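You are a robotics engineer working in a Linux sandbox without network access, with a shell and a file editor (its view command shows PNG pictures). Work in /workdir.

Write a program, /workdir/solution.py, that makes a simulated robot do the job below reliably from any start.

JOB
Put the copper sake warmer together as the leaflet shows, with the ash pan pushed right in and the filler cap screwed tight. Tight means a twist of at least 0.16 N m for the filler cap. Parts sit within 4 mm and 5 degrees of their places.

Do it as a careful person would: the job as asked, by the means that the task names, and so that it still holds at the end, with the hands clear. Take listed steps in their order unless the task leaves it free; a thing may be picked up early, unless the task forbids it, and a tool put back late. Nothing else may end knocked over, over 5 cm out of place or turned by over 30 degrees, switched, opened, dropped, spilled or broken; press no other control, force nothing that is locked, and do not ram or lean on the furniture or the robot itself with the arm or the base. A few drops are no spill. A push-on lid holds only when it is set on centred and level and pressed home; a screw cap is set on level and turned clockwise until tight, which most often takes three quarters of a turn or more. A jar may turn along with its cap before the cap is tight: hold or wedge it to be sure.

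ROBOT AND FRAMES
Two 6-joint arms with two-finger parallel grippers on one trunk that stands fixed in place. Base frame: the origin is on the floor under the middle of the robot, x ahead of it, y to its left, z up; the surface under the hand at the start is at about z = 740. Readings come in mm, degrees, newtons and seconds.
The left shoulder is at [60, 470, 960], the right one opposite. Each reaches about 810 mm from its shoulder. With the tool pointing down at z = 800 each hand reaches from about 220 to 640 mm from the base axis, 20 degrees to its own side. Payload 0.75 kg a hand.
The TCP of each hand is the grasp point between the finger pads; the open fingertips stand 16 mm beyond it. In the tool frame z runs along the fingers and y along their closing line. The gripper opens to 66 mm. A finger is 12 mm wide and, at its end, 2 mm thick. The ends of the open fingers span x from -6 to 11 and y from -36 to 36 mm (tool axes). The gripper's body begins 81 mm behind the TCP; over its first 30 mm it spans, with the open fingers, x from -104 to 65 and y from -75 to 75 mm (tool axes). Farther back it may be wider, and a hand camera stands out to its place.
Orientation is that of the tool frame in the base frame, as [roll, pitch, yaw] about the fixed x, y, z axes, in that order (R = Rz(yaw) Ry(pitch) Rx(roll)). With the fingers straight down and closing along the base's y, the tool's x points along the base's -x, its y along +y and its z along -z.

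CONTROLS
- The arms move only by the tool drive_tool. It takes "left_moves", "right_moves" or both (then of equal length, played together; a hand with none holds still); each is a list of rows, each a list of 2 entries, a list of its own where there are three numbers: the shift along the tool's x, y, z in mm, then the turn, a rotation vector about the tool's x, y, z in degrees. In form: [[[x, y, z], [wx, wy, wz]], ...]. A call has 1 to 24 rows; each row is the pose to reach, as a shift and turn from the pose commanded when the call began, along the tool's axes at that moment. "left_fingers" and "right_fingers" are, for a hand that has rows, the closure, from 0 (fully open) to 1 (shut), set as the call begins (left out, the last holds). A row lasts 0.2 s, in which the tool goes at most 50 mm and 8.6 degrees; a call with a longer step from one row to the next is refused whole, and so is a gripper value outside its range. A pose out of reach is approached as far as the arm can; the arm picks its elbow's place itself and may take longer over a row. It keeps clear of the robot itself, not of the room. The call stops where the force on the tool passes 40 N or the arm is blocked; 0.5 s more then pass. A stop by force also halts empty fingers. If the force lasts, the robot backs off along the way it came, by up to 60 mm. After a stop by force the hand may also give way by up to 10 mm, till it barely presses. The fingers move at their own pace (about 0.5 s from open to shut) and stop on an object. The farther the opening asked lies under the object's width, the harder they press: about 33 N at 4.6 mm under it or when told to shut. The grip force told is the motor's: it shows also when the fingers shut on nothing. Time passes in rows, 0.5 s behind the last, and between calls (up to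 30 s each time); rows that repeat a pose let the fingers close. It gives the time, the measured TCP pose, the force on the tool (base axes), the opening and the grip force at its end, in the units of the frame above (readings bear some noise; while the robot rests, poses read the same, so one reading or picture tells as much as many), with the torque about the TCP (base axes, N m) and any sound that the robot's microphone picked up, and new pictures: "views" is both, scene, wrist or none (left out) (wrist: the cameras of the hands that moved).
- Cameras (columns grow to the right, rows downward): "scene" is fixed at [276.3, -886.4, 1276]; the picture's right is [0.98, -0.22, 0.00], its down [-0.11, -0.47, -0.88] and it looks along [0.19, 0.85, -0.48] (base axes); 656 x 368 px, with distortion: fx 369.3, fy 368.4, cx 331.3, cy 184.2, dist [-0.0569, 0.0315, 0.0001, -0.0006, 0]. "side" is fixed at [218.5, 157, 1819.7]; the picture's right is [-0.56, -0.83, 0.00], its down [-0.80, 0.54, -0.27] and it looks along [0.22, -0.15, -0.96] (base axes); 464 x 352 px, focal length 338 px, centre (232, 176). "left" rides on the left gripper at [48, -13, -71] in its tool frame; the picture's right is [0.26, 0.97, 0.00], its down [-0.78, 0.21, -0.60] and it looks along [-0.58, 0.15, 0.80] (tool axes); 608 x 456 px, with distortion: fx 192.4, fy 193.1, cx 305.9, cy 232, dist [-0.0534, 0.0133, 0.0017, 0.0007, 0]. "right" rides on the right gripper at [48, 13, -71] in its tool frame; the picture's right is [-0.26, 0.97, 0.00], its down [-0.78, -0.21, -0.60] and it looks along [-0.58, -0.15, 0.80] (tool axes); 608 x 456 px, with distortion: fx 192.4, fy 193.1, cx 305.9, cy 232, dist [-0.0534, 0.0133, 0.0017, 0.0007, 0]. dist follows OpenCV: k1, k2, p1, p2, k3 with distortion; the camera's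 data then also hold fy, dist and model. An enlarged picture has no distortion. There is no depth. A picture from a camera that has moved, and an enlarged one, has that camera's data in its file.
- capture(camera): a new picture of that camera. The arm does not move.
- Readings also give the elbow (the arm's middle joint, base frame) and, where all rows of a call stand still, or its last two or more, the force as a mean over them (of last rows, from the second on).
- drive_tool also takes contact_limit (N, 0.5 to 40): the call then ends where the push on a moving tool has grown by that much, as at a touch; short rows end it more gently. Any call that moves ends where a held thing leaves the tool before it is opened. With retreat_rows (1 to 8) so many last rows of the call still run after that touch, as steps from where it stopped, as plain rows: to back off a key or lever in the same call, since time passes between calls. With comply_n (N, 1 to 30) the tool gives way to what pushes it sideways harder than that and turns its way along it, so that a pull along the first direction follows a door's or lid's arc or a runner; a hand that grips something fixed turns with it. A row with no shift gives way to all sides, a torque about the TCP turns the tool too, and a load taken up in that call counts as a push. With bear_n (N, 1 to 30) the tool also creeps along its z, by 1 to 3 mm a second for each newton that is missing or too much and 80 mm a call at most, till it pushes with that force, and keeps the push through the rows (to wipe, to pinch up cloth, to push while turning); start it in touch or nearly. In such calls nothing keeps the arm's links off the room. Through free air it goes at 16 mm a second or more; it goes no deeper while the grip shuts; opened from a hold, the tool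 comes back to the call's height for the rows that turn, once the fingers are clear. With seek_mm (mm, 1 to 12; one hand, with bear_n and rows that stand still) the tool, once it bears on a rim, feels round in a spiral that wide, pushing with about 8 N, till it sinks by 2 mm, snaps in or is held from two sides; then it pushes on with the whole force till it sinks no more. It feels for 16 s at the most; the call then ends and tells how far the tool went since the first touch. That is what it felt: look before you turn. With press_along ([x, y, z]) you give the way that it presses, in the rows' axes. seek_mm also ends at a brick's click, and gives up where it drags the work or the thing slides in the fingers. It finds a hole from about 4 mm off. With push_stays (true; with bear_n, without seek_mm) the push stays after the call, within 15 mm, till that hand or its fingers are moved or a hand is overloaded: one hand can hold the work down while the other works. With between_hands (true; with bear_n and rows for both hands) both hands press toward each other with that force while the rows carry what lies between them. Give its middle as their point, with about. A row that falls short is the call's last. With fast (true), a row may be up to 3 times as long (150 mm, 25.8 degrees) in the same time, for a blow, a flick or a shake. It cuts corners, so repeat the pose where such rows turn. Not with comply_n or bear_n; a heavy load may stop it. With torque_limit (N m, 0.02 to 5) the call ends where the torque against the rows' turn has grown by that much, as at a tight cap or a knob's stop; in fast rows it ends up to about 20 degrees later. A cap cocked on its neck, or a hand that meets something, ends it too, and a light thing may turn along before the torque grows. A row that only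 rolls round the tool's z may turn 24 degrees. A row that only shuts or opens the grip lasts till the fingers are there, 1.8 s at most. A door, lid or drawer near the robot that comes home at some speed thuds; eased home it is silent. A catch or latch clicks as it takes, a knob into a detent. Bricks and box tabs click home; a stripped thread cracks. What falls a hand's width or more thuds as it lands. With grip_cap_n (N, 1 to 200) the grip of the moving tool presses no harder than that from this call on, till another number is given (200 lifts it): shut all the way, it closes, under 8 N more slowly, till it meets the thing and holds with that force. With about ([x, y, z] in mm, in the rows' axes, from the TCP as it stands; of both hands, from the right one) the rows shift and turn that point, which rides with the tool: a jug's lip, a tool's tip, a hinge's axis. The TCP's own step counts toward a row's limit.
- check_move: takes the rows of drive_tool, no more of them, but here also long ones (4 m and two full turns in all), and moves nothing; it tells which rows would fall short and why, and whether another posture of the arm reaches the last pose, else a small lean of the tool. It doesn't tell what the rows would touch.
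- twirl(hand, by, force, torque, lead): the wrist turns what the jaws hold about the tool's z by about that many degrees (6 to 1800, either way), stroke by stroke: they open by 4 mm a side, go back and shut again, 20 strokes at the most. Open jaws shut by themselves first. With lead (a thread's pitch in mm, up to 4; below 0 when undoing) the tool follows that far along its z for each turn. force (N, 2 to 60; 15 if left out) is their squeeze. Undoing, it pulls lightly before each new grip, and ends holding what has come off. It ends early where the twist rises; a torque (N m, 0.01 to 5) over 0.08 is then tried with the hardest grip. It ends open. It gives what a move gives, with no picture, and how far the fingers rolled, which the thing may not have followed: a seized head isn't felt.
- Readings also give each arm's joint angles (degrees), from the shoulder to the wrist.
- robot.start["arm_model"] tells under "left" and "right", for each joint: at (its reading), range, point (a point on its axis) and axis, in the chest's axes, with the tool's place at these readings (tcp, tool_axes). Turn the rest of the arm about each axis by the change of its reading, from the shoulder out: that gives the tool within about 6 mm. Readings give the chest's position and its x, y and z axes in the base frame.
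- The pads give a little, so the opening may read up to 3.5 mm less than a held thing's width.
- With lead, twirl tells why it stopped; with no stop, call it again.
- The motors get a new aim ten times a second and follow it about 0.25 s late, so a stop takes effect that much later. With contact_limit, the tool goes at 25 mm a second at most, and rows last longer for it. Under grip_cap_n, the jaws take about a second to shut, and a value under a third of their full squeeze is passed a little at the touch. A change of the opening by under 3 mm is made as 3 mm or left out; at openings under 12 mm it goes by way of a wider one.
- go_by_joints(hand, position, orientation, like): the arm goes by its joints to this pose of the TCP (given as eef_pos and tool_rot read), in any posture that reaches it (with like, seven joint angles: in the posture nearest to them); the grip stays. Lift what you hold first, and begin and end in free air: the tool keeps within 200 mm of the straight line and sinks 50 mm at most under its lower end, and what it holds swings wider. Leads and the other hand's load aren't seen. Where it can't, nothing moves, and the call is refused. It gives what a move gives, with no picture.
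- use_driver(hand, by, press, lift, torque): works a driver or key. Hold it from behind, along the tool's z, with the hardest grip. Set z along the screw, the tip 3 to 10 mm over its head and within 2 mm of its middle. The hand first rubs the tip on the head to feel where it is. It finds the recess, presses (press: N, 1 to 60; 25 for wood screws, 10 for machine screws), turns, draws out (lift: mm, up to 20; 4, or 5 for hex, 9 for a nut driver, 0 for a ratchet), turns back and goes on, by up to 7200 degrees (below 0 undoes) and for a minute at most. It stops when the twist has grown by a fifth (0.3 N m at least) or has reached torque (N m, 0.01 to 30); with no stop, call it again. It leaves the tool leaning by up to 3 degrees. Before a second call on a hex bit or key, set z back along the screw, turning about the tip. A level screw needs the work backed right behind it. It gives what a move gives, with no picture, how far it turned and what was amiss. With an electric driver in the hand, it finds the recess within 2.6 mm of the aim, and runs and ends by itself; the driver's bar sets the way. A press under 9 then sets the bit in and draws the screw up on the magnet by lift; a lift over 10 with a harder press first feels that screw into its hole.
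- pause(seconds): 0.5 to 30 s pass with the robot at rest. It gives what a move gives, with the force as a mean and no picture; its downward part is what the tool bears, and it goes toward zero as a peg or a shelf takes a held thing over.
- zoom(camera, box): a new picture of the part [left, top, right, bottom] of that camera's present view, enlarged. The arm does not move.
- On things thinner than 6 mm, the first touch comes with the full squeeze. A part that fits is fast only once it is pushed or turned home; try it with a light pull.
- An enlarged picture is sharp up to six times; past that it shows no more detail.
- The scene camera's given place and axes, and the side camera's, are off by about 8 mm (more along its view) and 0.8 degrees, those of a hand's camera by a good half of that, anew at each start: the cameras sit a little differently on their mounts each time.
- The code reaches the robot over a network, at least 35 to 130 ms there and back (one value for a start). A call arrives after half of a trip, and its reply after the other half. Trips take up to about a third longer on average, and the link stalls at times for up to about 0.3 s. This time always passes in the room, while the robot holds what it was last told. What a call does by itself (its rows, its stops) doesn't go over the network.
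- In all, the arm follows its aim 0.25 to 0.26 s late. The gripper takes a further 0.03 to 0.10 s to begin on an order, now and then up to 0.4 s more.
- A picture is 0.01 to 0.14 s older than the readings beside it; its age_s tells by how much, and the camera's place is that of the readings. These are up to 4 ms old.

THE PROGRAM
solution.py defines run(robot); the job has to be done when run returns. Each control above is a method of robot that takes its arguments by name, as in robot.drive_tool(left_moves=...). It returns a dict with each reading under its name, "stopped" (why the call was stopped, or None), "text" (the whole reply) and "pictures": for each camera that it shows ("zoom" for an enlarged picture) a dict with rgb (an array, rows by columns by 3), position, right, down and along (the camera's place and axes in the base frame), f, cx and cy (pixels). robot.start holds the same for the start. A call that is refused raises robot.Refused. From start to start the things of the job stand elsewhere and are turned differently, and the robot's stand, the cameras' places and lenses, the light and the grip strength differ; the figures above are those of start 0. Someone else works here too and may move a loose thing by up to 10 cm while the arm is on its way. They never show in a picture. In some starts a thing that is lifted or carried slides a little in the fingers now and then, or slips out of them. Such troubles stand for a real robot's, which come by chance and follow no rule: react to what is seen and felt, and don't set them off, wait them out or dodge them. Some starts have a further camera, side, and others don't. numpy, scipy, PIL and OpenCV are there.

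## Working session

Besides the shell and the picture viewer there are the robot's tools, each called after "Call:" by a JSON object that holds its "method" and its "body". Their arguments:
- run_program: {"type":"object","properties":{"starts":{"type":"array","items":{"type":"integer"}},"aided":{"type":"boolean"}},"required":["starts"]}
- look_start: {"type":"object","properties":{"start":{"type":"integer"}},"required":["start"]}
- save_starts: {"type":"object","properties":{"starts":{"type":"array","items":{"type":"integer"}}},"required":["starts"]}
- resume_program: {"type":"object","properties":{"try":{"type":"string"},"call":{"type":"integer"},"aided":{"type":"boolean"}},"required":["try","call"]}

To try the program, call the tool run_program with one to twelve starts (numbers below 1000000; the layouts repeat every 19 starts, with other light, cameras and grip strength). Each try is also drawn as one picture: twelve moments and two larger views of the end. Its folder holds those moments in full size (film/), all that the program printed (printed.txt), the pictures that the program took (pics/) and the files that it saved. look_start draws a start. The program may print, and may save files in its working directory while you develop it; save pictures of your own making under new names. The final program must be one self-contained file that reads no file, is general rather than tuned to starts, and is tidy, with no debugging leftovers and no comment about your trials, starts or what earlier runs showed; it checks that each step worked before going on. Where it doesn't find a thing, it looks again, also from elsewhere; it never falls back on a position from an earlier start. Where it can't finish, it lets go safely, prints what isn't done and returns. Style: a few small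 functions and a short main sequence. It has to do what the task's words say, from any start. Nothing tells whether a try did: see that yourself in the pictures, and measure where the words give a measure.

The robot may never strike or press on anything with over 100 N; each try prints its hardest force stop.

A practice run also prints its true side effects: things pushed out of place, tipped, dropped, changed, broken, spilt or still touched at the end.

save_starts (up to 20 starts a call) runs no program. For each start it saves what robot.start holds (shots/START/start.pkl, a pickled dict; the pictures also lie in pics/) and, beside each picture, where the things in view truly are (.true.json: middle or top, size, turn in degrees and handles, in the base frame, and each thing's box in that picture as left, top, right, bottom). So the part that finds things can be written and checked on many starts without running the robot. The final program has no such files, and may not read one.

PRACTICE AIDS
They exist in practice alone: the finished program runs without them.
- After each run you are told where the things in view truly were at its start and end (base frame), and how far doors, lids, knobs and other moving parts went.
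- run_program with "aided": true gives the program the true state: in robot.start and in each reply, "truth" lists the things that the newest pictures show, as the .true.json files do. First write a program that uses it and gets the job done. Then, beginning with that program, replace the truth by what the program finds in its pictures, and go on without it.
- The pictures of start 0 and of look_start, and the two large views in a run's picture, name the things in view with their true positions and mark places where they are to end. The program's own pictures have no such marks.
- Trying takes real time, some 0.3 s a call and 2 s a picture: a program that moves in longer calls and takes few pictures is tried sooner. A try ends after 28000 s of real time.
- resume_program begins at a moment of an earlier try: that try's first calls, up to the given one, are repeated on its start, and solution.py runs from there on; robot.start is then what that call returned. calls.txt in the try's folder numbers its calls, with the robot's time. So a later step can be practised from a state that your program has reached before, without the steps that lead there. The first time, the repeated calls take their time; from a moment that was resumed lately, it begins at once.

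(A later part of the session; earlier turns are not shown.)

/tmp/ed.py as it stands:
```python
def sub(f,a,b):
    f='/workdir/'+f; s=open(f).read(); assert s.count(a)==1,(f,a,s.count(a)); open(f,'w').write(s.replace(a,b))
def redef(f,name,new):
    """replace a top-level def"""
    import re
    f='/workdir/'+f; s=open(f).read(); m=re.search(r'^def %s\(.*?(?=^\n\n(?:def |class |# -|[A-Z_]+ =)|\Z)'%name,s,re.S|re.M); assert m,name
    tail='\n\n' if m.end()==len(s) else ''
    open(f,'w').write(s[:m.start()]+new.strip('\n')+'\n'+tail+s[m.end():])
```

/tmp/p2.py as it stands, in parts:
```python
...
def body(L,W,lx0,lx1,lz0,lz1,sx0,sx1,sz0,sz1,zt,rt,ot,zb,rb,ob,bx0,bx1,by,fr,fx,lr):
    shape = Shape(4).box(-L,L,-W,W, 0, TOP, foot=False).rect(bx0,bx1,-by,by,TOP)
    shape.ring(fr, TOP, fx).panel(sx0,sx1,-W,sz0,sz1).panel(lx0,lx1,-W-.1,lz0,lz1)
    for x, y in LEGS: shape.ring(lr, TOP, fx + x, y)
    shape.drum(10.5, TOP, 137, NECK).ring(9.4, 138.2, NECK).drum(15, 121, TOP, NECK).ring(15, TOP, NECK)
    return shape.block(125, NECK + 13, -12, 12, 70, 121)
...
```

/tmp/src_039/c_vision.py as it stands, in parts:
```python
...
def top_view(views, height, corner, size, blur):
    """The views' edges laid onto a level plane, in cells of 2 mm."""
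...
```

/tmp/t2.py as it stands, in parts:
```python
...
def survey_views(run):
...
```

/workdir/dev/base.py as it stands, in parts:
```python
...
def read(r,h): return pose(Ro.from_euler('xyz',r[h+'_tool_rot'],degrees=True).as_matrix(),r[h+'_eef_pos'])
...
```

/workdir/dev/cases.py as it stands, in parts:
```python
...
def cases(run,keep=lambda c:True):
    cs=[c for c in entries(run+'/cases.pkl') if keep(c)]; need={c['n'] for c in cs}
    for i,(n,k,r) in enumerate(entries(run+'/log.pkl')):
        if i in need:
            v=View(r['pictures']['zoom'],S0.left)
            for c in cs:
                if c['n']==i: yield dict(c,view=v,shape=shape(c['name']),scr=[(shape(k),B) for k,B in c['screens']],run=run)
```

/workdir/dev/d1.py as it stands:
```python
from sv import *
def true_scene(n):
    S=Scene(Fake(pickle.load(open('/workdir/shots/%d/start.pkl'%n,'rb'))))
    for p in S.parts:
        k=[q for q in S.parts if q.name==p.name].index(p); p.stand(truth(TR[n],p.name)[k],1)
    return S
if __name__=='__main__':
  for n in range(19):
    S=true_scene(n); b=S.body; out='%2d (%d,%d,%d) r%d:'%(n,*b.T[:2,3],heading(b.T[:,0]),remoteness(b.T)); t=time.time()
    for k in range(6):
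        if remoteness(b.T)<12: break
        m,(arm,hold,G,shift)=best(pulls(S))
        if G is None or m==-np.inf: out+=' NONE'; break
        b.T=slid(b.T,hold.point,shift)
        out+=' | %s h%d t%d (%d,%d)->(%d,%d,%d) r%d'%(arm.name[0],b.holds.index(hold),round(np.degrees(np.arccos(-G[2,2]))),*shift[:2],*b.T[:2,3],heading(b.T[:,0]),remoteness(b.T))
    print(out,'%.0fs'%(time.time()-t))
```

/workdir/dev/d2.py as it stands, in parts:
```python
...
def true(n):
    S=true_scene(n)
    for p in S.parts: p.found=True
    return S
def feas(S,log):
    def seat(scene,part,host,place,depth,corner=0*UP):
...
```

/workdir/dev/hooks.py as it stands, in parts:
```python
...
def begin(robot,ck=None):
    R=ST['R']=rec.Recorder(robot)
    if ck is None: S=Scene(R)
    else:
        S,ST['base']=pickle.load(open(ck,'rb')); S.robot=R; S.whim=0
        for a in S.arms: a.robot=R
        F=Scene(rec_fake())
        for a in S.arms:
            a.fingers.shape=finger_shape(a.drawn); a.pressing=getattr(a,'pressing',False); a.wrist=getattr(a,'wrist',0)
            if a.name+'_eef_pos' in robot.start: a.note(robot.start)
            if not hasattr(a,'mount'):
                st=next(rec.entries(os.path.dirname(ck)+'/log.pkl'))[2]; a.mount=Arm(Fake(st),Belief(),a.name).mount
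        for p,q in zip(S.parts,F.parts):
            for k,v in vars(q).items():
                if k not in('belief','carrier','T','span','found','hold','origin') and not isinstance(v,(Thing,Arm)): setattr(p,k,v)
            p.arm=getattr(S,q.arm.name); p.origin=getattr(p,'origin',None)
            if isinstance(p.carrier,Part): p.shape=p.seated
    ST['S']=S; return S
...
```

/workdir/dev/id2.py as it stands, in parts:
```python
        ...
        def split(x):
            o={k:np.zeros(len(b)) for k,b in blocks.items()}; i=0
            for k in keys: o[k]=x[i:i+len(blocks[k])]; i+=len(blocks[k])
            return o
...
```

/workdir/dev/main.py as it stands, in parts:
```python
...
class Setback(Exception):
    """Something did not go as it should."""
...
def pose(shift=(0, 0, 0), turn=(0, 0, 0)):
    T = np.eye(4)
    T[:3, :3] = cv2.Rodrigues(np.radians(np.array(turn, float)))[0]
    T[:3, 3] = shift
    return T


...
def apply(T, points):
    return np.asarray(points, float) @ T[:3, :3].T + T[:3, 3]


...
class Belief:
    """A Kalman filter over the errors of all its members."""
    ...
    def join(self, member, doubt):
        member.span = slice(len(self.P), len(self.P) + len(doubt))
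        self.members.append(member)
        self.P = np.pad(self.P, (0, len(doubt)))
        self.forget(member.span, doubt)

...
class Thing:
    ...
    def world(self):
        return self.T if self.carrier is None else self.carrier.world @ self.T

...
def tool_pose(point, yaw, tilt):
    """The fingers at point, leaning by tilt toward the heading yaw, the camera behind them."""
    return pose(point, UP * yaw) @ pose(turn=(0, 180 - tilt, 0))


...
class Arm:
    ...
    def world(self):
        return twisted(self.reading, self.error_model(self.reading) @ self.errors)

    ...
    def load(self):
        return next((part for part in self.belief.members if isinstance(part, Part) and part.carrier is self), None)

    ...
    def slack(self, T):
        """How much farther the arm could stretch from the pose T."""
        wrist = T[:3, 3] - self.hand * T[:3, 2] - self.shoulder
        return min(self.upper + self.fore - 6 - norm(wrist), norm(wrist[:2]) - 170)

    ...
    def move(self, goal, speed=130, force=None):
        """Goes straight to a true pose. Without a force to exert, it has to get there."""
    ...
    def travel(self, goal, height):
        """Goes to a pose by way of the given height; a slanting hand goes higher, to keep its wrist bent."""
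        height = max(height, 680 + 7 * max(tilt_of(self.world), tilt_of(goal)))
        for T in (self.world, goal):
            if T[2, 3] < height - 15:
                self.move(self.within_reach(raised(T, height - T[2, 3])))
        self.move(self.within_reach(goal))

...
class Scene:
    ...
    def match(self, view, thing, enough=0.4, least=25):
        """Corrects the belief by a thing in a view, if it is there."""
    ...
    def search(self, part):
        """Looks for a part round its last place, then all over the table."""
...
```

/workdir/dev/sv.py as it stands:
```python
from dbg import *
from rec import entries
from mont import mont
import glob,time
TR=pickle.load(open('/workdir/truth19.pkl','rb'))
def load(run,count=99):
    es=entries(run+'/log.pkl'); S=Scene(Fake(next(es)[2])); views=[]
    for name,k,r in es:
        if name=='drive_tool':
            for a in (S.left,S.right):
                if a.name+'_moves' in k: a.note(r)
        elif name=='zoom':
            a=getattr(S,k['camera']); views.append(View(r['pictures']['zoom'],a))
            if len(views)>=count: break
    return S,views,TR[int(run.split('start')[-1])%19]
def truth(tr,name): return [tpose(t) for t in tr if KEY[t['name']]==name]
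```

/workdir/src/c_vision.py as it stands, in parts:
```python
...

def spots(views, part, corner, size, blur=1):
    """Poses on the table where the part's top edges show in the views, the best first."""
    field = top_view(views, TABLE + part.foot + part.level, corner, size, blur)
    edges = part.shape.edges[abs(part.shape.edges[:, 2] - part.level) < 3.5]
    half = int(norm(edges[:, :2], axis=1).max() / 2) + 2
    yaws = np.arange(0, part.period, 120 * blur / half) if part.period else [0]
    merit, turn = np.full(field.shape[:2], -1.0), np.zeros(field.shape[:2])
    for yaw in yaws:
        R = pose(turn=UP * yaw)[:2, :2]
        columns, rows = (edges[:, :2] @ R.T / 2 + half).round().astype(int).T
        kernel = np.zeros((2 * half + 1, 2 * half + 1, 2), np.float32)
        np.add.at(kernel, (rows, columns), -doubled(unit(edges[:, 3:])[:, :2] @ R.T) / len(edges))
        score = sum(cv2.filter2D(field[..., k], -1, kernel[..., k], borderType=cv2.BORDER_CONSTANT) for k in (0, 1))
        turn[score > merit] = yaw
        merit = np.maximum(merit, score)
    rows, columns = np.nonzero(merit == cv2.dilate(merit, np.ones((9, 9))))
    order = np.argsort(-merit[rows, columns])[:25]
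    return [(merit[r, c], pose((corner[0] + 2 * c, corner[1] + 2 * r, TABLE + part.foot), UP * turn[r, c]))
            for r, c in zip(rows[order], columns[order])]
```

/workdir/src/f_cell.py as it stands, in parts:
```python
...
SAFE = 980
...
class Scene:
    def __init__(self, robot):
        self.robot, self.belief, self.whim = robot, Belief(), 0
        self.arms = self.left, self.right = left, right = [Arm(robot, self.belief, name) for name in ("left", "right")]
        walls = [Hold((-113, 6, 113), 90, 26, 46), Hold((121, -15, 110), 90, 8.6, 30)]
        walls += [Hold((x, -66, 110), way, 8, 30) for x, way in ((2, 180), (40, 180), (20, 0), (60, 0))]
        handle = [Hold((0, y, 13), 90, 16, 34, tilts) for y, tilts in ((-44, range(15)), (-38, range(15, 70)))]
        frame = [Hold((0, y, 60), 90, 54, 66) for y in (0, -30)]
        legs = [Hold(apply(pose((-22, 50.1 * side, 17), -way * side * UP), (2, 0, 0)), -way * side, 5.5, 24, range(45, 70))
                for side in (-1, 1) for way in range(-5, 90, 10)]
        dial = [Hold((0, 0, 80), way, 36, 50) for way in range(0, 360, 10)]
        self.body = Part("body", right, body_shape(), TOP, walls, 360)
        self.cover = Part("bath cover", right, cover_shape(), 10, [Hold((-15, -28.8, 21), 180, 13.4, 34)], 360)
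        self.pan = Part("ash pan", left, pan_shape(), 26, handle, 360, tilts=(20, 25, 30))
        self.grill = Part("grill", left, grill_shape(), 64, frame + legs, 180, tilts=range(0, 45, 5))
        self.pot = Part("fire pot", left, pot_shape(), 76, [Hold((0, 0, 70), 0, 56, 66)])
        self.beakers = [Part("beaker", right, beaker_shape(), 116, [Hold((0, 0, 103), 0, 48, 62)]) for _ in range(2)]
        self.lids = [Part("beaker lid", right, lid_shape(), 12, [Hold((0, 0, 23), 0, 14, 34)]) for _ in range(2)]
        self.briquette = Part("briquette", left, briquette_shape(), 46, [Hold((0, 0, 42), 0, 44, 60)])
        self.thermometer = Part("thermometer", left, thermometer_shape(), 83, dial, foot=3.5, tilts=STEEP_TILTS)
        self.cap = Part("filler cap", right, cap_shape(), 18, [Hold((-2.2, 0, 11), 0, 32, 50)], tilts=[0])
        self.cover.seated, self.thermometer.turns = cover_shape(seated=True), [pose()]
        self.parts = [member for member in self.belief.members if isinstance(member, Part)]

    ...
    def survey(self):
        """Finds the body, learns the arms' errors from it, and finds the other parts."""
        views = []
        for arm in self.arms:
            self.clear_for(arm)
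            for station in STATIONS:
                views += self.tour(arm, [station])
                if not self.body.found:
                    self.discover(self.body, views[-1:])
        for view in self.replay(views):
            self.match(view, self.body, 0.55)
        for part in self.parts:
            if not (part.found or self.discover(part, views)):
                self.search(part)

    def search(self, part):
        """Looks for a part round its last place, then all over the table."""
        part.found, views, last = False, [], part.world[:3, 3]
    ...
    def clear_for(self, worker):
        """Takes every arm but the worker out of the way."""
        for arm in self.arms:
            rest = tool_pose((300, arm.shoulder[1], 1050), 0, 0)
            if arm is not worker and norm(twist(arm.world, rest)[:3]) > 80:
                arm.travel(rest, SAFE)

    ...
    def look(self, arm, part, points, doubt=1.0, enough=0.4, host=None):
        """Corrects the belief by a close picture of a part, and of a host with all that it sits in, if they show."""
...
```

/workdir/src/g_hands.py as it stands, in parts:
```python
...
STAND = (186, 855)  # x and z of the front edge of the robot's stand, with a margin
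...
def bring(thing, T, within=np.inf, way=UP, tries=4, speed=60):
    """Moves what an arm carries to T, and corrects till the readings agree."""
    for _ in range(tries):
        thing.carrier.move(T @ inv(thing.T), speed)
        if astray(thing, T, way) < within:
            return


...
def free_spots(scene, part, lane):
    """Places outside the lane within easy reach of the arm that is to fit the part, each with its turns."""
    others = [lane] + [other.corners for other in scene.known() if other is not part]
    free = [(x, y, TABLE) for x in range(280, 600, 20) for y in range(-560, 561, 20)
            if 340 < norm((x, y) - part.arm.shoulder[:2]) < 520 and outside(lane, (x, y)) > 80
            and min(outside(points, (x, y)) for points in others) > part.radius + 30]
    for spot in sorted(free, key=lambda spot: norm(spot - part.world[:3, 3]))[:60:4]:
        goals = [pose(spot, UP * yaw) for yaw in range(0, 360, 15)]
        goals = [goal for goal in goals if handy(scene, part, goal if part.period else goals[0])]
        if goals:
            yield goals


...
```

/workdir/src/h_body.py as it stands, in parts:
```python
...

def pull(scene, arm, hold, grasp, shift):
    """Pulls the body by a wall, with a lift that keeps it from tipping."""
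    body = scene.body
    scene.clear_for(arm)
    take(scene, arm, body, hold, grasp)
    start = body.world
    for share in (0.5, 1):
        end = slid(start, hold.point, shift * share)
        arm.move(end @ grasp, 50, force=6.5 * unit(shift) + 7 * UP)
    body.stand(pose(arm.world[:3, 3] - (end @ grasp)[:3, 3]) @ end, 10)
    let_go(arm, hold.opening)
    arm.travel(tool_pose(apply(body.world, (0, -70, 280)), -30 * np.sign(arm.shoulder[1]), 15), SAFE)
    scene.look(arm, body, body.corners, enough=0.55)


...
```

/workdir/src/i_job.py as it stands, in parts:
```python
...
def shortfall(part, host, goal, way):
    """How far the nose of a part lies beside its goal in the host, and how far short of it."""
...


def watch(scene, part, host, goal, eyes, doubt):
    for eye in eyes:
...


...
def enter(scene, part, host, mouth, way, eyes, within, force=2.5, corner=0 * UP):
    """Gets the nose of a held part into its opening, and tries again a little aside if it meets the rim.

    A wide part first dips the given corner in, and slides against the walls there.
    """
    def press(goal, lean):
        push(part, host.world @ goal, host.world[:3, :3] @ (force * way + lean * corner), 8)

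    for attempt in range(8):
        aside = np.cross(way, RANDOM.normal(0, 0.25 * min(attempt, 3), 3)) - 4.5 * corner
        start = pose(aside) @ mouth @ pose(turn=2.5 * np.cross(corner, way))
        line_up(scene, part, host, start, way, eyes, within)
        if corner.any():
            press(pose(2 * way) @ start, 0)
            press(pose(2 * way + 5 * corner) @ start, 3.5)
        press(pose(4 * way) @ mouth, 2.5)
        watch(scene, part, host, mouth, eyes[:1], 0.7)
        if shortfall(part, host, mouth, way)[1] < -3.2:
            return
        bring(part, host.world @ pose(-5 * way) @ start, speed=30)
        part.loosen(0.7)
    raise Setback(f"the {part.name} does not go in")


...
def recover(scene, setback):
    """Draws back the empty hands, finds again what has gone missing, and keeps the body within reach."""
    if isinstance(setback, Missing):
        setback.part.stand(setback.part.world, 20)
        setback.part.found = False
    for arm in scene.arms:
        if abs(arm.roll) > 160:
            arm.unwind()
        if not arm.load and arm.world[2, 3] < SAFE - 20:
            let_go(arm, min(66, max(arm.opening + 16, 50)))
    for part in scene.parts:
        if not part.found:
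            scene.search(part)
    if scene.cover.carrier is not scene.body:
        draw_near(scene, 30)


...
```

View /tmp/m.png

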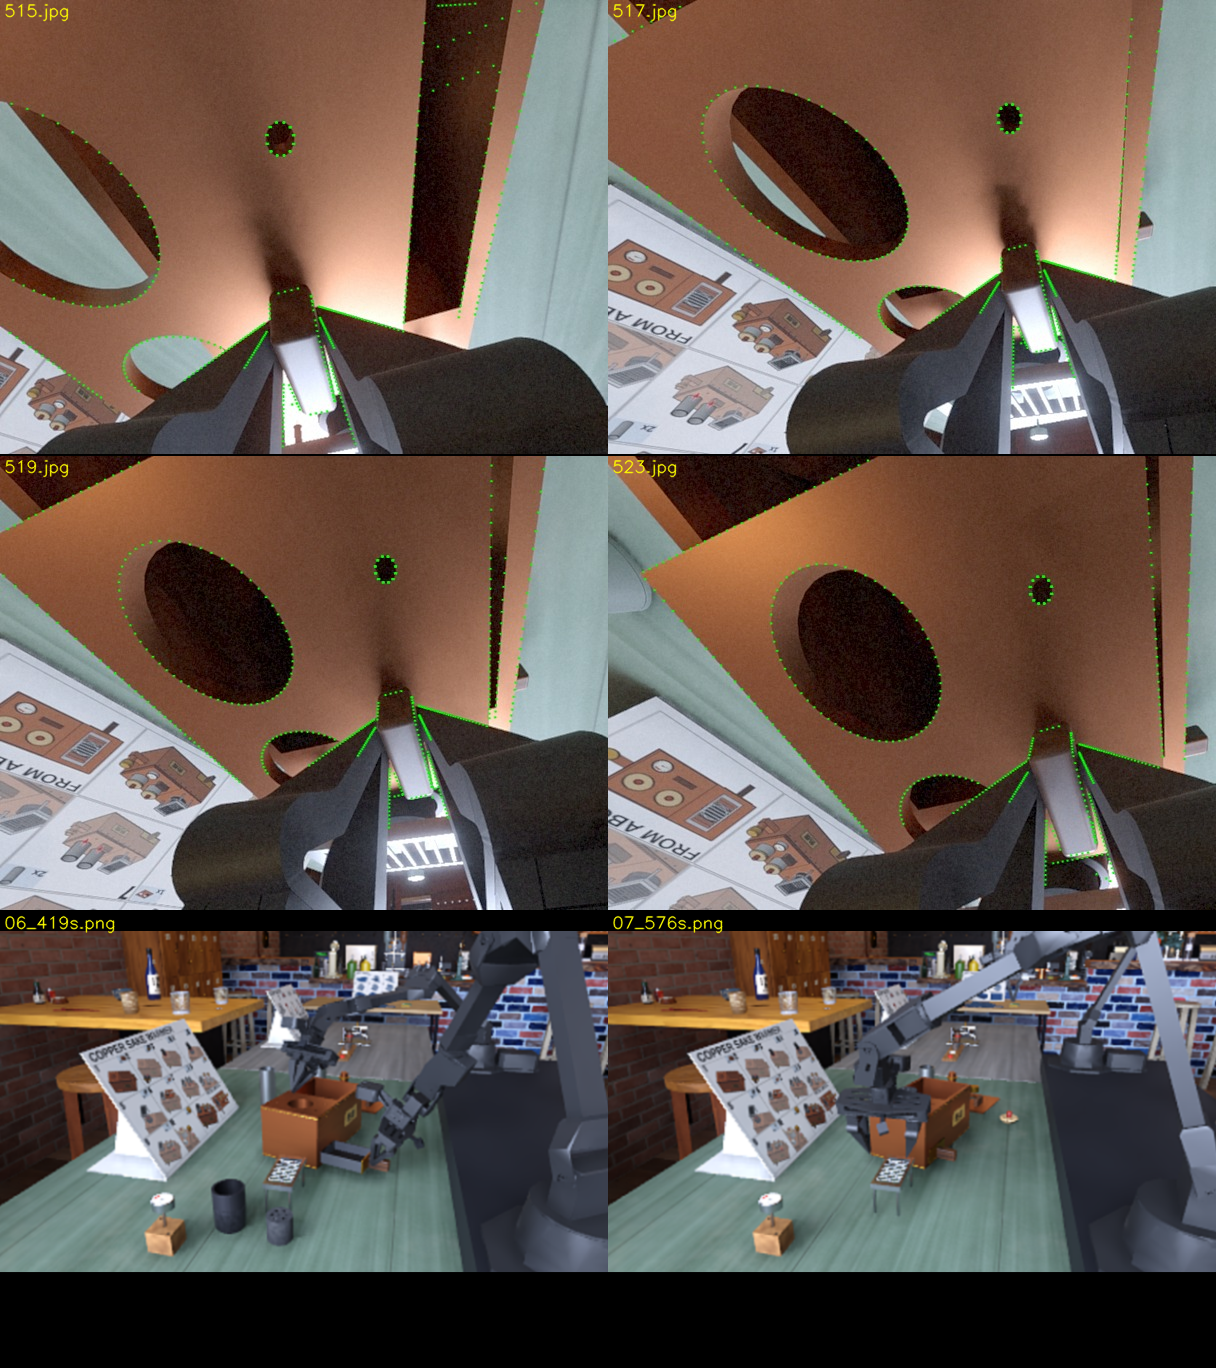

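```bash
cd /workdir && cat > solution.py <<'EOF'
import cv2
def run(robot):
    r=robot.capture(camera='scene')
    for t in r.get('truth',[]):
        if t['name'] in('bath cover','copper warmer body','snack grill'): print(t)
    robot.zoom(camera='scene',box=[230,90,430,240])
    robot.capture(camera='left'); robot.capture(camera='right')
EOF
cat > /tmp/c4.py <<'EOF'
import sys; sys.path.insert(0,'/workdir/dev')
from d1 import *
f=open('/workdir/runs/051_start32/cases.pkl','rb')
while True:
    try: c=pickle.load(f)
    except EOFError: break
    if c['n'] in (426,433,437,439,464,514,515,517,519,523) and c['name'] in('body','bath cover'):
        W=c['cam']@c['T']; print(c['n'],c['name'],W[:3,3].round(1),Rotation.from_matrix(W[:3,:3]).as_euler('xyz',degrees=True).round(1))
EOF
python3 /tmp/c4.py
```

```text
426 body [481.7  22.7 740. ] [  -0.    -0.1 -105.7]
426 bath cover [488.9 -67.  888. ] [  -0.5   -0.6 -105.5]
433 body [481.5  22.6 740. ] [  -0.    -0.1 -105.7]
433 bath cover [469.5 -31.8 866.9] [   1.7   -2.  -105.5]
437 body [481.5  22.6 740. ] [  -0.    -0.1 -105.7]
437 bath cover [466.2 -27.9 862.2] [  -0.3   -0.6 -105.5]
439 bath cover [466.5 -28.1 866.7] [   2.1   -0.4 -105.6]
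464 bath cover [467.3 -30.3 870.3] [   1.1    3.3 -105.7]
514 body [469.4  29.6 740. ] [  -0.    -0.  -102.2]
514 bath cover [488.6 -69.8 888.2] [  -0.2   -0.7 -105.7]
515 body [469.4  29.8 740.1] [  -0.    -0.1 -102.1]
515 bath cover [488.7 -69.8 888.1] [  -0.2   -0.7 -105.8]
517 body [469.1  29.9 740.1] [  -0.    -0.1 -102. ]
517 bath cover [468.3 -31.5 879.4] [   1.9   -2.2 -102.3]
519 body [469.   29.9 740.1] [  -0.    -0.1 -102. ]
519 bath cover [468.6 -30.6 870. ] [   2.     5.2 -102. ]
523 body [468.9  30.  740.1] [  -0.    -0.1 -101.9]
523 bath cover [466.  -29.3 869.4] [   2.     5.  -101.9]
```

Call:
{"method": "resume_program", "body": {"try": "051_start32", "call": 519, "aided": true}}

```text
start 32: the program ran to its end; ended at 742 s after 4 calls; force stops 1, the hardest at 40 N; side effects: kd cover is still touched; picture: runs/052_start32/film.png
truly, at the start (base frame, mm): copper warmer body middle [600.0, 62.0, 809.0], turned -99.0 degrees; ash pan middle [407.0, 211.0, 755.0], turned -106.0 degrees; iron fire pot middle [551.0, 380.0, 778.0], turned -80.0 degrees; charcoal briquette middle [458.0, 393.0, 763.0], turned -109.0 degrees; snack grill middle [671.0, 320.0, 772.0], turned 5.0 degrees; bath cover middle [391.0, -273.0, 757.0], turned -107.0 degrees; tin beaker middle [529.0, -249.0, 798.0], turned -103.0 degrees; beaker lid middle [371.0, 26.0, 754.0], turned -91.0 degrees; tin beaker middle [675.0, -197.0, 798.0], turned -88.0 degrees; beaker lid middle [372.0, -61.0, 754.0], turned -97.0 degrees; sake thermometer middle [629.0, 454.0, 786.0], turned -90.0 degrees; filler cap middle [429.0, 102.0, 749.0], turned -89.0 degrees
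truly, at the end (base frame, mm): copper warmer body middle [453.0, -33.0, 809.0], turned -102.0 degrees; ash pan middle [429.0, 73.0, 768.0], turned -102.0 degrees; iron fire pot middle [474.0, 64.0, 844.0], turned -108.0 degrees; charcoal briquette middle [475.0, 65.0, 875.0], turned -137.0 degrees; snack grill middle [474.0, 65.0, 882.0], turned 78.0 degrees; bath cover middle [465.0, -30.0, 887.0], turned -102.0 degrees; tin beaker middle [529.0, -249.0, 798.0], turned -103.0 degrees; beaker lid middle [519.0, -336.0, 754.0], turned -136.0 degrees; tin beaker middle [675.0, -197.0, 798.0], turned -88.0 degrees; beaker lid middle [276.0, -160.0, 754.0], turned -82.0 degrees; sake thermometer middle [629.0, 454.0, 786.0], turned -90.0 degrees; filler cap middle [397.0, -395.0, 749.0], turned -59.0 degrees; sake warmer leaflet middle [839.0, 70.0, 873.0], turned -88.0 degrees
{'name': 'copper warmer body', 'centre': [453.0, -33.0, 809.0], 'size': [305.0, 140.0, 138.0], 'yaw': -102.0, 'tilt': 0, 'foot_top_z': [740.0, 878.0]}
{'name': 'snack grill', 'centre': [474.0, 65.0, 882.0], 'size': [54.0, 112.0, 64.0], 'yaw': 78.0, 'tilt': 0, 'foot_top_z': [850.0, 914.0]}
{'name': 'bath cover', 'centre': [465.0, -30.0, 887.0], 'size': [138.0, 134.0, 34.0], 'yaw': -102.0, 'tilt': 6, 'foot_top_z': [860.0, 913.0]}
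```

```bash
cd /workdir && cat > /tmp/s2.py <<'EOF'
import glob,re,collections,sys
D=collections.defaultdict(list)
for f in sorted(sum((glob.glob('/workdir/runs/%s*/trace.txt'%p) for p in sys.argv[1:]),[])):
    L=open(f).read().split('\n'); name=None; pressed=False; steps=0
    for i,l in enumerate(L):
        m=re.match(r'#\d+ line_up (ash pan|fire pot|briquette|grill|bath cover|beaker lid|beaker|thermometer|filler cap)',l)
        if m: name=m.group(1); pressed=False; steps=0
        if name and re.search(r' mv .* f\d+',l): pressed=True
        m=re.search(r'off ([\d.]+) short (-?[\d.]+)',l)
        if m and name and not pressed: steps+=1
        if m and name and pressed:
            D[name].append((float(m.group(2)),float(m.group(1)),steps,f.split('/')[-2][-2:]+l.split()[0])); name=None
for k,v in D.items():
    v.sort(); print(k,len(v),'steps',sorted(x[2] for x in v)[-8:],'\n  ',' '.join('%.1f'%x[0] for x in v if x[0]<-3.2),'|',' '.join('%.1f/%.1f'%x[:2] for x in v if x[0]>=-3.2))
EOF
python3 /tmp/s2.py 050 051
```

```text
ash pan 18 steps [3, 3, 4, 4, 4, 5, 6, 8] 
   -4.5 -4.5 -4.4 -4.3 -4.1 -4.0 -4.0 -4.0 -3.9 -3.8 -3.7 -3.6 -3.5 -3.5 -3.5 | -0.4/3.2 -0.3/1.9 -0.2/4.3
fire pot 18 steps [6, 6, 7, 7, 8, 8, 9, 9] 
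   -11.0 -9.1 -8.9 -8.8 -8.1 -7.7 -7.5 -6.8 -5.8 -5.5 -5.3 -3.8 -3.6 | -3.2/1.1 -3.2/1.5 -2.9/1.9 -2.5/2.3 -2.4/2.4
briquette 24 steps [4, 5, 5, 5, 6, 8, 9, 10] 
   -9.6 -9.4 -9.2 -9.2 -8.7 -8.5 -8.0 -8.0 -7.6 -7.4 -7.3 -7.2 -7.2 -5.1 -4.6 | -2.9/0.9 -2.9/0.9 -2.0/0.9 -1.9/3.5 -1.6/0.6 -1.2/1.7 -1.2/2.9 -0.6/3.6 -0.2/0.2
grill 17 steps [4, 4, 4, 6, 6, 9, 10, 10] 
   -10.3 -8.8 -8.6 -8.4 -8.3 -8.3 -7.4 -7.1 -6.9 -6.6 -6.5 -6.4 -5.5 -4.3 -3.7 | -0.3/1.1 0.5/2.6
bath cover 29 steps [10, 10, 10, 10, 10, 10, 10, 10] 
   -6.1 -5.9 -5.8 -5.7 -5.6 -5.4 -4.7 -4.6 -4.5 -4.4 -4.2 -4.1 -3.9 -3.7 -3.5 | -3.1/1.7 -3.1/45.5 -2.9/1.7 0.5/37.7 0.8/34.3 1.2/37.0 1.3/36.4 1.3/40.0 2.3/36.5 2.5/32.1 2.8/3.5 4.8/17.0 5.8/20.3 7.8/126.9
beaker 32 steps [6, 6, 7, 7, 7, 8, 9, 10] 
   -10.6 -10.2 -9.9 -9.8 -9.7 -9.2 -9.1 -8.3 -8.0 -7.7 -7.5 -7.2 -7.0 -6.7 -6.5 -6.5 -6.3 -6.1 -6.1 -6.0 -6.0 -6.0 -5.6 -5.4 -5.3 -4.8 -4.8 -3.5 | -2.8/1.8 -2.7/2.6 -1.3/1.6 -0.5/3.6
beaker lid 29 steps [5, 5, 5, 6, 6, 6, 7, 9] 
   -7.8 -7.0 -6.9 -6.8 -6.8 -6.8 -6.7 -6.7 -6.7 -6.7 -6.7 -6.7 -6.6 -6.6 -6.6 -6.6 -6.5 -6.5 -6.5 -6.4 -6.4 -6.3 -6.3 -6.2 -6.1 -6.1 -5.6 -5.6 -5.5 | 
thermometer 17 steps [6, 6, 6, 7, 7, 9, 10, 10] 
   -12.9 -11.9 -10.9 -10.8 -9.9 -9.8 -9.4 -8.9 -8.6 -8.5 -7.5 -6.8 -6.3 -4.5 | -3.1/2.8 -2.4/1.8 2.2/1.2
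filler cap 14 steps [3, 3, 3, 3, 5, 6, 6, 9] 
   -7.1 -7.0 -7.0 -7.0 -6.9 -6.8 -6.8 -6.6 -6.5 -6.5 -6.4 -6.3 -5.6 -5.2 | 
```

```bash
cd /workdir/dev && cat > _e.py <<'EOF'
from ed import *
redef('src/i_job.py','line_up','''
def back_off(part, host, way):
    """Draws a held part straight back, so that it comes free of any rim."""
    part.carrier.move(pose(-10 * host.world[:3, :3] @ way) @ part.carrier.world, 30)


def line_up(scene, part, host, mouth, way, eyes, within):
    """Steps a held part up to the pose mouth of its host, looking before each step."""
    before = np.inf
    for step in range(12):
        watch(scene, part, host, mouth, eyes, 0.15)
        beside, short = shortfall(part, host, mouth, way)
        if beside < within + 0.015 * step ** 2 and short < 5:
            return
        if part.carrier.slack(host.world @ mouth @ inv(part.T)) < -5:
            break
        if beside > max(3, 0.8 * before):
            back_off(part, host, way)
            beside, short = np.inf, short + 15
        bring(part, host.world @ pose(-max(2.5, short * 0.4) * way) @ mouth, speed=30)
        before = beside
    raise Setback(f"the {part.name} does not line up")
''')
sub('src/i_job.py','''        press(pose(4 * way) @ mouth, 2.5)''','''        press(pose((6 if corner.any() else 4) * way) @ mouth, 2.5)''')
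sub('src/i_job.py','''        bring(part, host.world @ pose(-5 * way) @ start, speed=30)
''','''        back_off(part, host, way)
''')
sub('src/h_body.py','''    arm.travel(tool_pose(apply(body.world, (0, -70, 280)), -30 * np.sign(arm.shoulder[1]), 15), SAFE)
    scene.look(arm, body, body.corners, enough=0.55)
''','''    overlook(scene, arm)
''')
sub('src/h_body.py','''def pull(scene''','''def overlook(scene, arm):
    """Looks at the whole body from above."""
    scene.clear_for(arm)
    arm.travel(tool_pose(apply(scene.body.world, (0, -70, 280)), -30 * np.sign(arm.shoulder[1]), 15), SAFE)
    scene.look(arm, scene.body, scene.body.corners, enough=0.55)


def pull(scene''')
sub('src/i_job.py','''    for part in scene.parts:
        if not part.found:''','''    if scene.body.found and not isinstance(setback, Missing):
        overlook(scene, scene.right if scene.left.load else scene.left)
    for part in scene.parts:
        if not part.found:''')
sub('src/i_job.py','''finds again what has gone missing, and keeps the body within reach."""''','''finds again what has moved or gone missing, and keeps the body within reach."""''')
sub('src/f_cell.py','''                self.search(part)

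''','''                self.search(part)
        self.ends = table_ends(views, np.vstack([part.corners for part in self.parts]))

''')
sub('src/f_cell.py','self.robot, self.belief, self.whim = robot, Belief(), 0','self.robot, self.belief, self.whim, self.ends = robot, Belief(), 0, None')
sub('src/f_cell.py','and finds the other parts."""','''and finds the other parts and the table's ends."""''')
sub('src/c_vision.py','''def spots(''','''def table_ends(views, taken):
    """The y of the first long edge on either side of some points on the table."""
    strength, y = -top_view(views, TABLE, (260, -900), (170, 900), 3)[..., 0].mean(1).clip(None, 0), np.arange(-900, 900, 2)
    sides = y < taken[:, 1].min() - 50, y > taken[:, 1].max() + 50
    return [min(y[side & (strength >= 0.6 * strength[side].max())], key=abs) for side in sides]


def spots(''')
sub('src/g_hands.py','''    free = [(x, y, TABLE) for x in range(280, 600, 20) for y in range(-560, 561, 20)
''','''    rim = part.radius + 15
    free = [(x, y, TABLE) for x in np.arange(max(280, STAND[0] + rim), 600, 20)
            for y in np.arange(scene.ends[0] + rim, scene.ends[1] - rim, 20)
''')
sub('dev/d2.py','''    for p in S.parts: p.found=True
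''','''    for p in S.parts: p.found=True
    S.ends=[S.thermometer.T[1,3]-1000,S.thermometer.T[1,3]+186]
''')
sub('dev/hooks.py','''S.robot=R; S.whim=0''','''S.robot=R; S.whim=0; S.ends=getattr(S,'ends',[-550,440])''')
EOF
python3 _e.py; cat > /tmp/t3.py <<'EOF'
import sys; sys.path.insert(0,'/tmp')
from t2 import *
for run in sorted(glob.glob('/workdir/runs/05[01]*')):
    S,views=survey_views(run); t=S.thermometer.T[1,3]; print(run[-2:],np.array(table_ends(views,np.vstack([p.corners for p in S.parts])))-[round(t,-2)+50-1000-100*(t%100>50),round(t,-2)+50+200-100*(t%100>50)],end='; ')
EOF
python3 /tmp/t3.py; echo; python3 d2.py 0 1 2 3 4 5 6 7 8 9  > /tmp/d2a.txt & python3 d2.py 10 11 12 13 14 15 16 17 18 > /tmp/d2b.txt; wait; cat /tmp/d2a.txt /tmp/d2b.txt | sed 's/\/t/\//g'
```

```text
23 [  2. -12.]; 24 [ 10. -12.]; 25 [14. -4.]; 26 [10. -8.]; 35 [ 4. -8.]; 36 [  4. -12.]; 27 [  4. -10.]; 28 [  4. -10.]; 29 [12. -8.]; 30 [ 4. -8.]; 31 [ 6. -6.]; 32 [  8. -12.]; 33 [10. -6.]; 34 [12. -8.]; 37 [  6. -10.]; 38 [10. -6.]; 
0 (464,11,-107) las5(6) lgr15(3) rbe5(2) rbe15(1) rfi25(9) R3 as:10/25 fi:4/20 br:3/15 gr:1/15 ba:4/15 be:4/30 be:2/20 be:5/25 be:2/15 th:7/35 fi:6/0 8s
1 (473,25,-119) rbe15(1) rfi15(8) R1 ASIDE as:NONE fi:4/20 br:3/15 gr:7/35 ba:4/15 be:4/30 be:2/20 be:4/25 be:2/15 th:6/25 fi:6/0 6s
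2 (465,5,-109) las5(6) rbe5(2) rbe10(1) lbr15(1) rfi15(6) lgr45(8) R3 as:10/25 fi:5/20 br:3/20 gr:2/15 ba:5/15 be:4/30 be:2/20 be:5/25 be:2/15 th:7/35 fi:5/0 9s
3 (470,24,-104) las0(6) rbe15(3) rbe15(1) rfi25(9) L0 R1 rba10(2) L0 as:10/25 fi:4/15 br:3/15 ASIDE lgr45(8) gr:2/15 ba:4/15 be:4/35 be:2/25 be:5/30 be:2/15 th:8/30 fi:5/0 11s
4 (477,17,-119) las5(6) rbe10(1) rfi10(6) R3 as:9/25 fi:5/20 br:4/20 ASIDE lgr45(7) gr:3/15 ba:5/15 be:4/30 be:2/20 be:5/30 be:2/15 th:6/30 fi:5/0 7s
5 (467,16,-115) las5(6) rbe15(1) rbe10(2) rbe15(1) rfi15(8) R1 as:9/25 fi:4/20 br:3/20 gr:5/20 ba:4/15 be:4/30 be:2/20 be:5/25 be:2/15 th:7/30 fi:5/0 9s
6 (475,29,-110) las5(6) rbe10(1) lbr10(1) rfi15(6) R3 as:9/25 fi:4/20 br:3/15 gr:5/35 ba:5/20 be:5/35 be:2/20 be:5/30 be:3/15 th:6/30 fi:5/0 8s
7 (468,7,-120) las10(6) rbe10(2) rbe15(1) rfi30(10) lgr45(7) R1 L0 as:8/20 fi:5/20 br:4/20 gr:1/15 ba:4/15 be:4/30 be:1/15 be:5/25 be:2/15 th:6/30 fi:5/0 10s
8 (453,7,-117) lgr40(8) rfi10(6) R2 as:9/30 fi:5/20 br:3/15 gr:2/15 ba:4/15 be:3/25 be:1/15 be:3/20 be:2/15 th:6/30 fi:6/0 6s
9 (475,32,-108) las10(5) rbe5(2) rbe15(1) rfi25(9) R3 as:9/20 fi:4/15 br:3/15 ASIDE lgr45(9) gr:3/15 ba:5/20 be:6/35 be:2/25 be:5/30 be:2/15 th:7/30 fi:5/0 8s
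10 (467,25,-106) rba15(3) las5(6) rbe20(3) rbe15(1) rfi25(9) L5 L0 as:9/25 fi:4/15 br:3/15 gr:4/15 ba:3/15 be:6/40 be:2/20 be:5/30 be:2/15 th:7/30 fi:5/0 9s
11 (462,3,-114) las5(6) rbe10(1) rbe15(1) rfi15(6) R3 as:9/25 fi:4/20 br:4/20 ASIDE lgr45(7) gr:2/15 ba:4/15 be:4/30 be:1/15 be:4/25 be:2/15 th:7/30 fi:5/0 9s
12 (481,22,-119) las5(6) rbe10(2) rfi15(6) R1 as:9/25 fi:5/20 br:4/20 ASIDE lgr45(7) gr:3/15 ba:5/20 be:4/35 be:2/20 be:5/30 be:2/15 th:6/30 fi:5/0 7s
13 (459,27,-104) las5(5) rbe10(2) rbe15(1) rfi30(10) L5 as:10/25 fi:4/15 br:3/15 ASIDE lgr45(8) gr:1/15 ba:4/15 be:4/30 be:3/35 be:5/30 be:2/15 th:7/30 fi:5/0 8s
14 (475,28,-111) las5(6) rbe5(2) rbe15(2) rfi15(7) R3 as:10/25 fi:4/20 br:3/15 gr:8/40 ba:5/20 be:5/30 be:3/30 be:5/30 be:2/15 th:6/30 fi:5/0 7s
15 (465,26,-115) las5(6) rbe15(1) rfi5(7) lgr45(9) R3 as:10/25 fi:4/20 br:3/15 gr:2/15 ba:5/15 be:5/40 be:2/20 be:5/30 be:2/15 th:6/25 fi:6/0 7s
16 (471,2,-116) las5(6) rbe15(1) rbe5(2) rfi15(6) lgr50(10) R1 as:10/25 fi:5/20 br:3/20 gr:1/15 ba:4/15 be:4/30 be:2/25 be:4/20 be:3/10 th:7/30 fi:5/0 8s
17 (475,28,-111) las5(6) rbe5(2) rbe10(1) rfi15(7) R3 as:9/25 fi:4/20 br:3/15 ASIDE gr:NONE ba:5/15 be:5/35 be:2/20 be:5/30 be:3/15 th:6/30 fi:5/0 10s
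18 (474,33,-107) las5(6) rbe15(1) rbe5(2) rfi15(6) R3 as:10/25 fi:4/15 br:4/20 gr:8/35 ba:5/20 be:5/35 be:2/25 be:5/30 be:4/15 th:7/30 fi:5/0 8s
```

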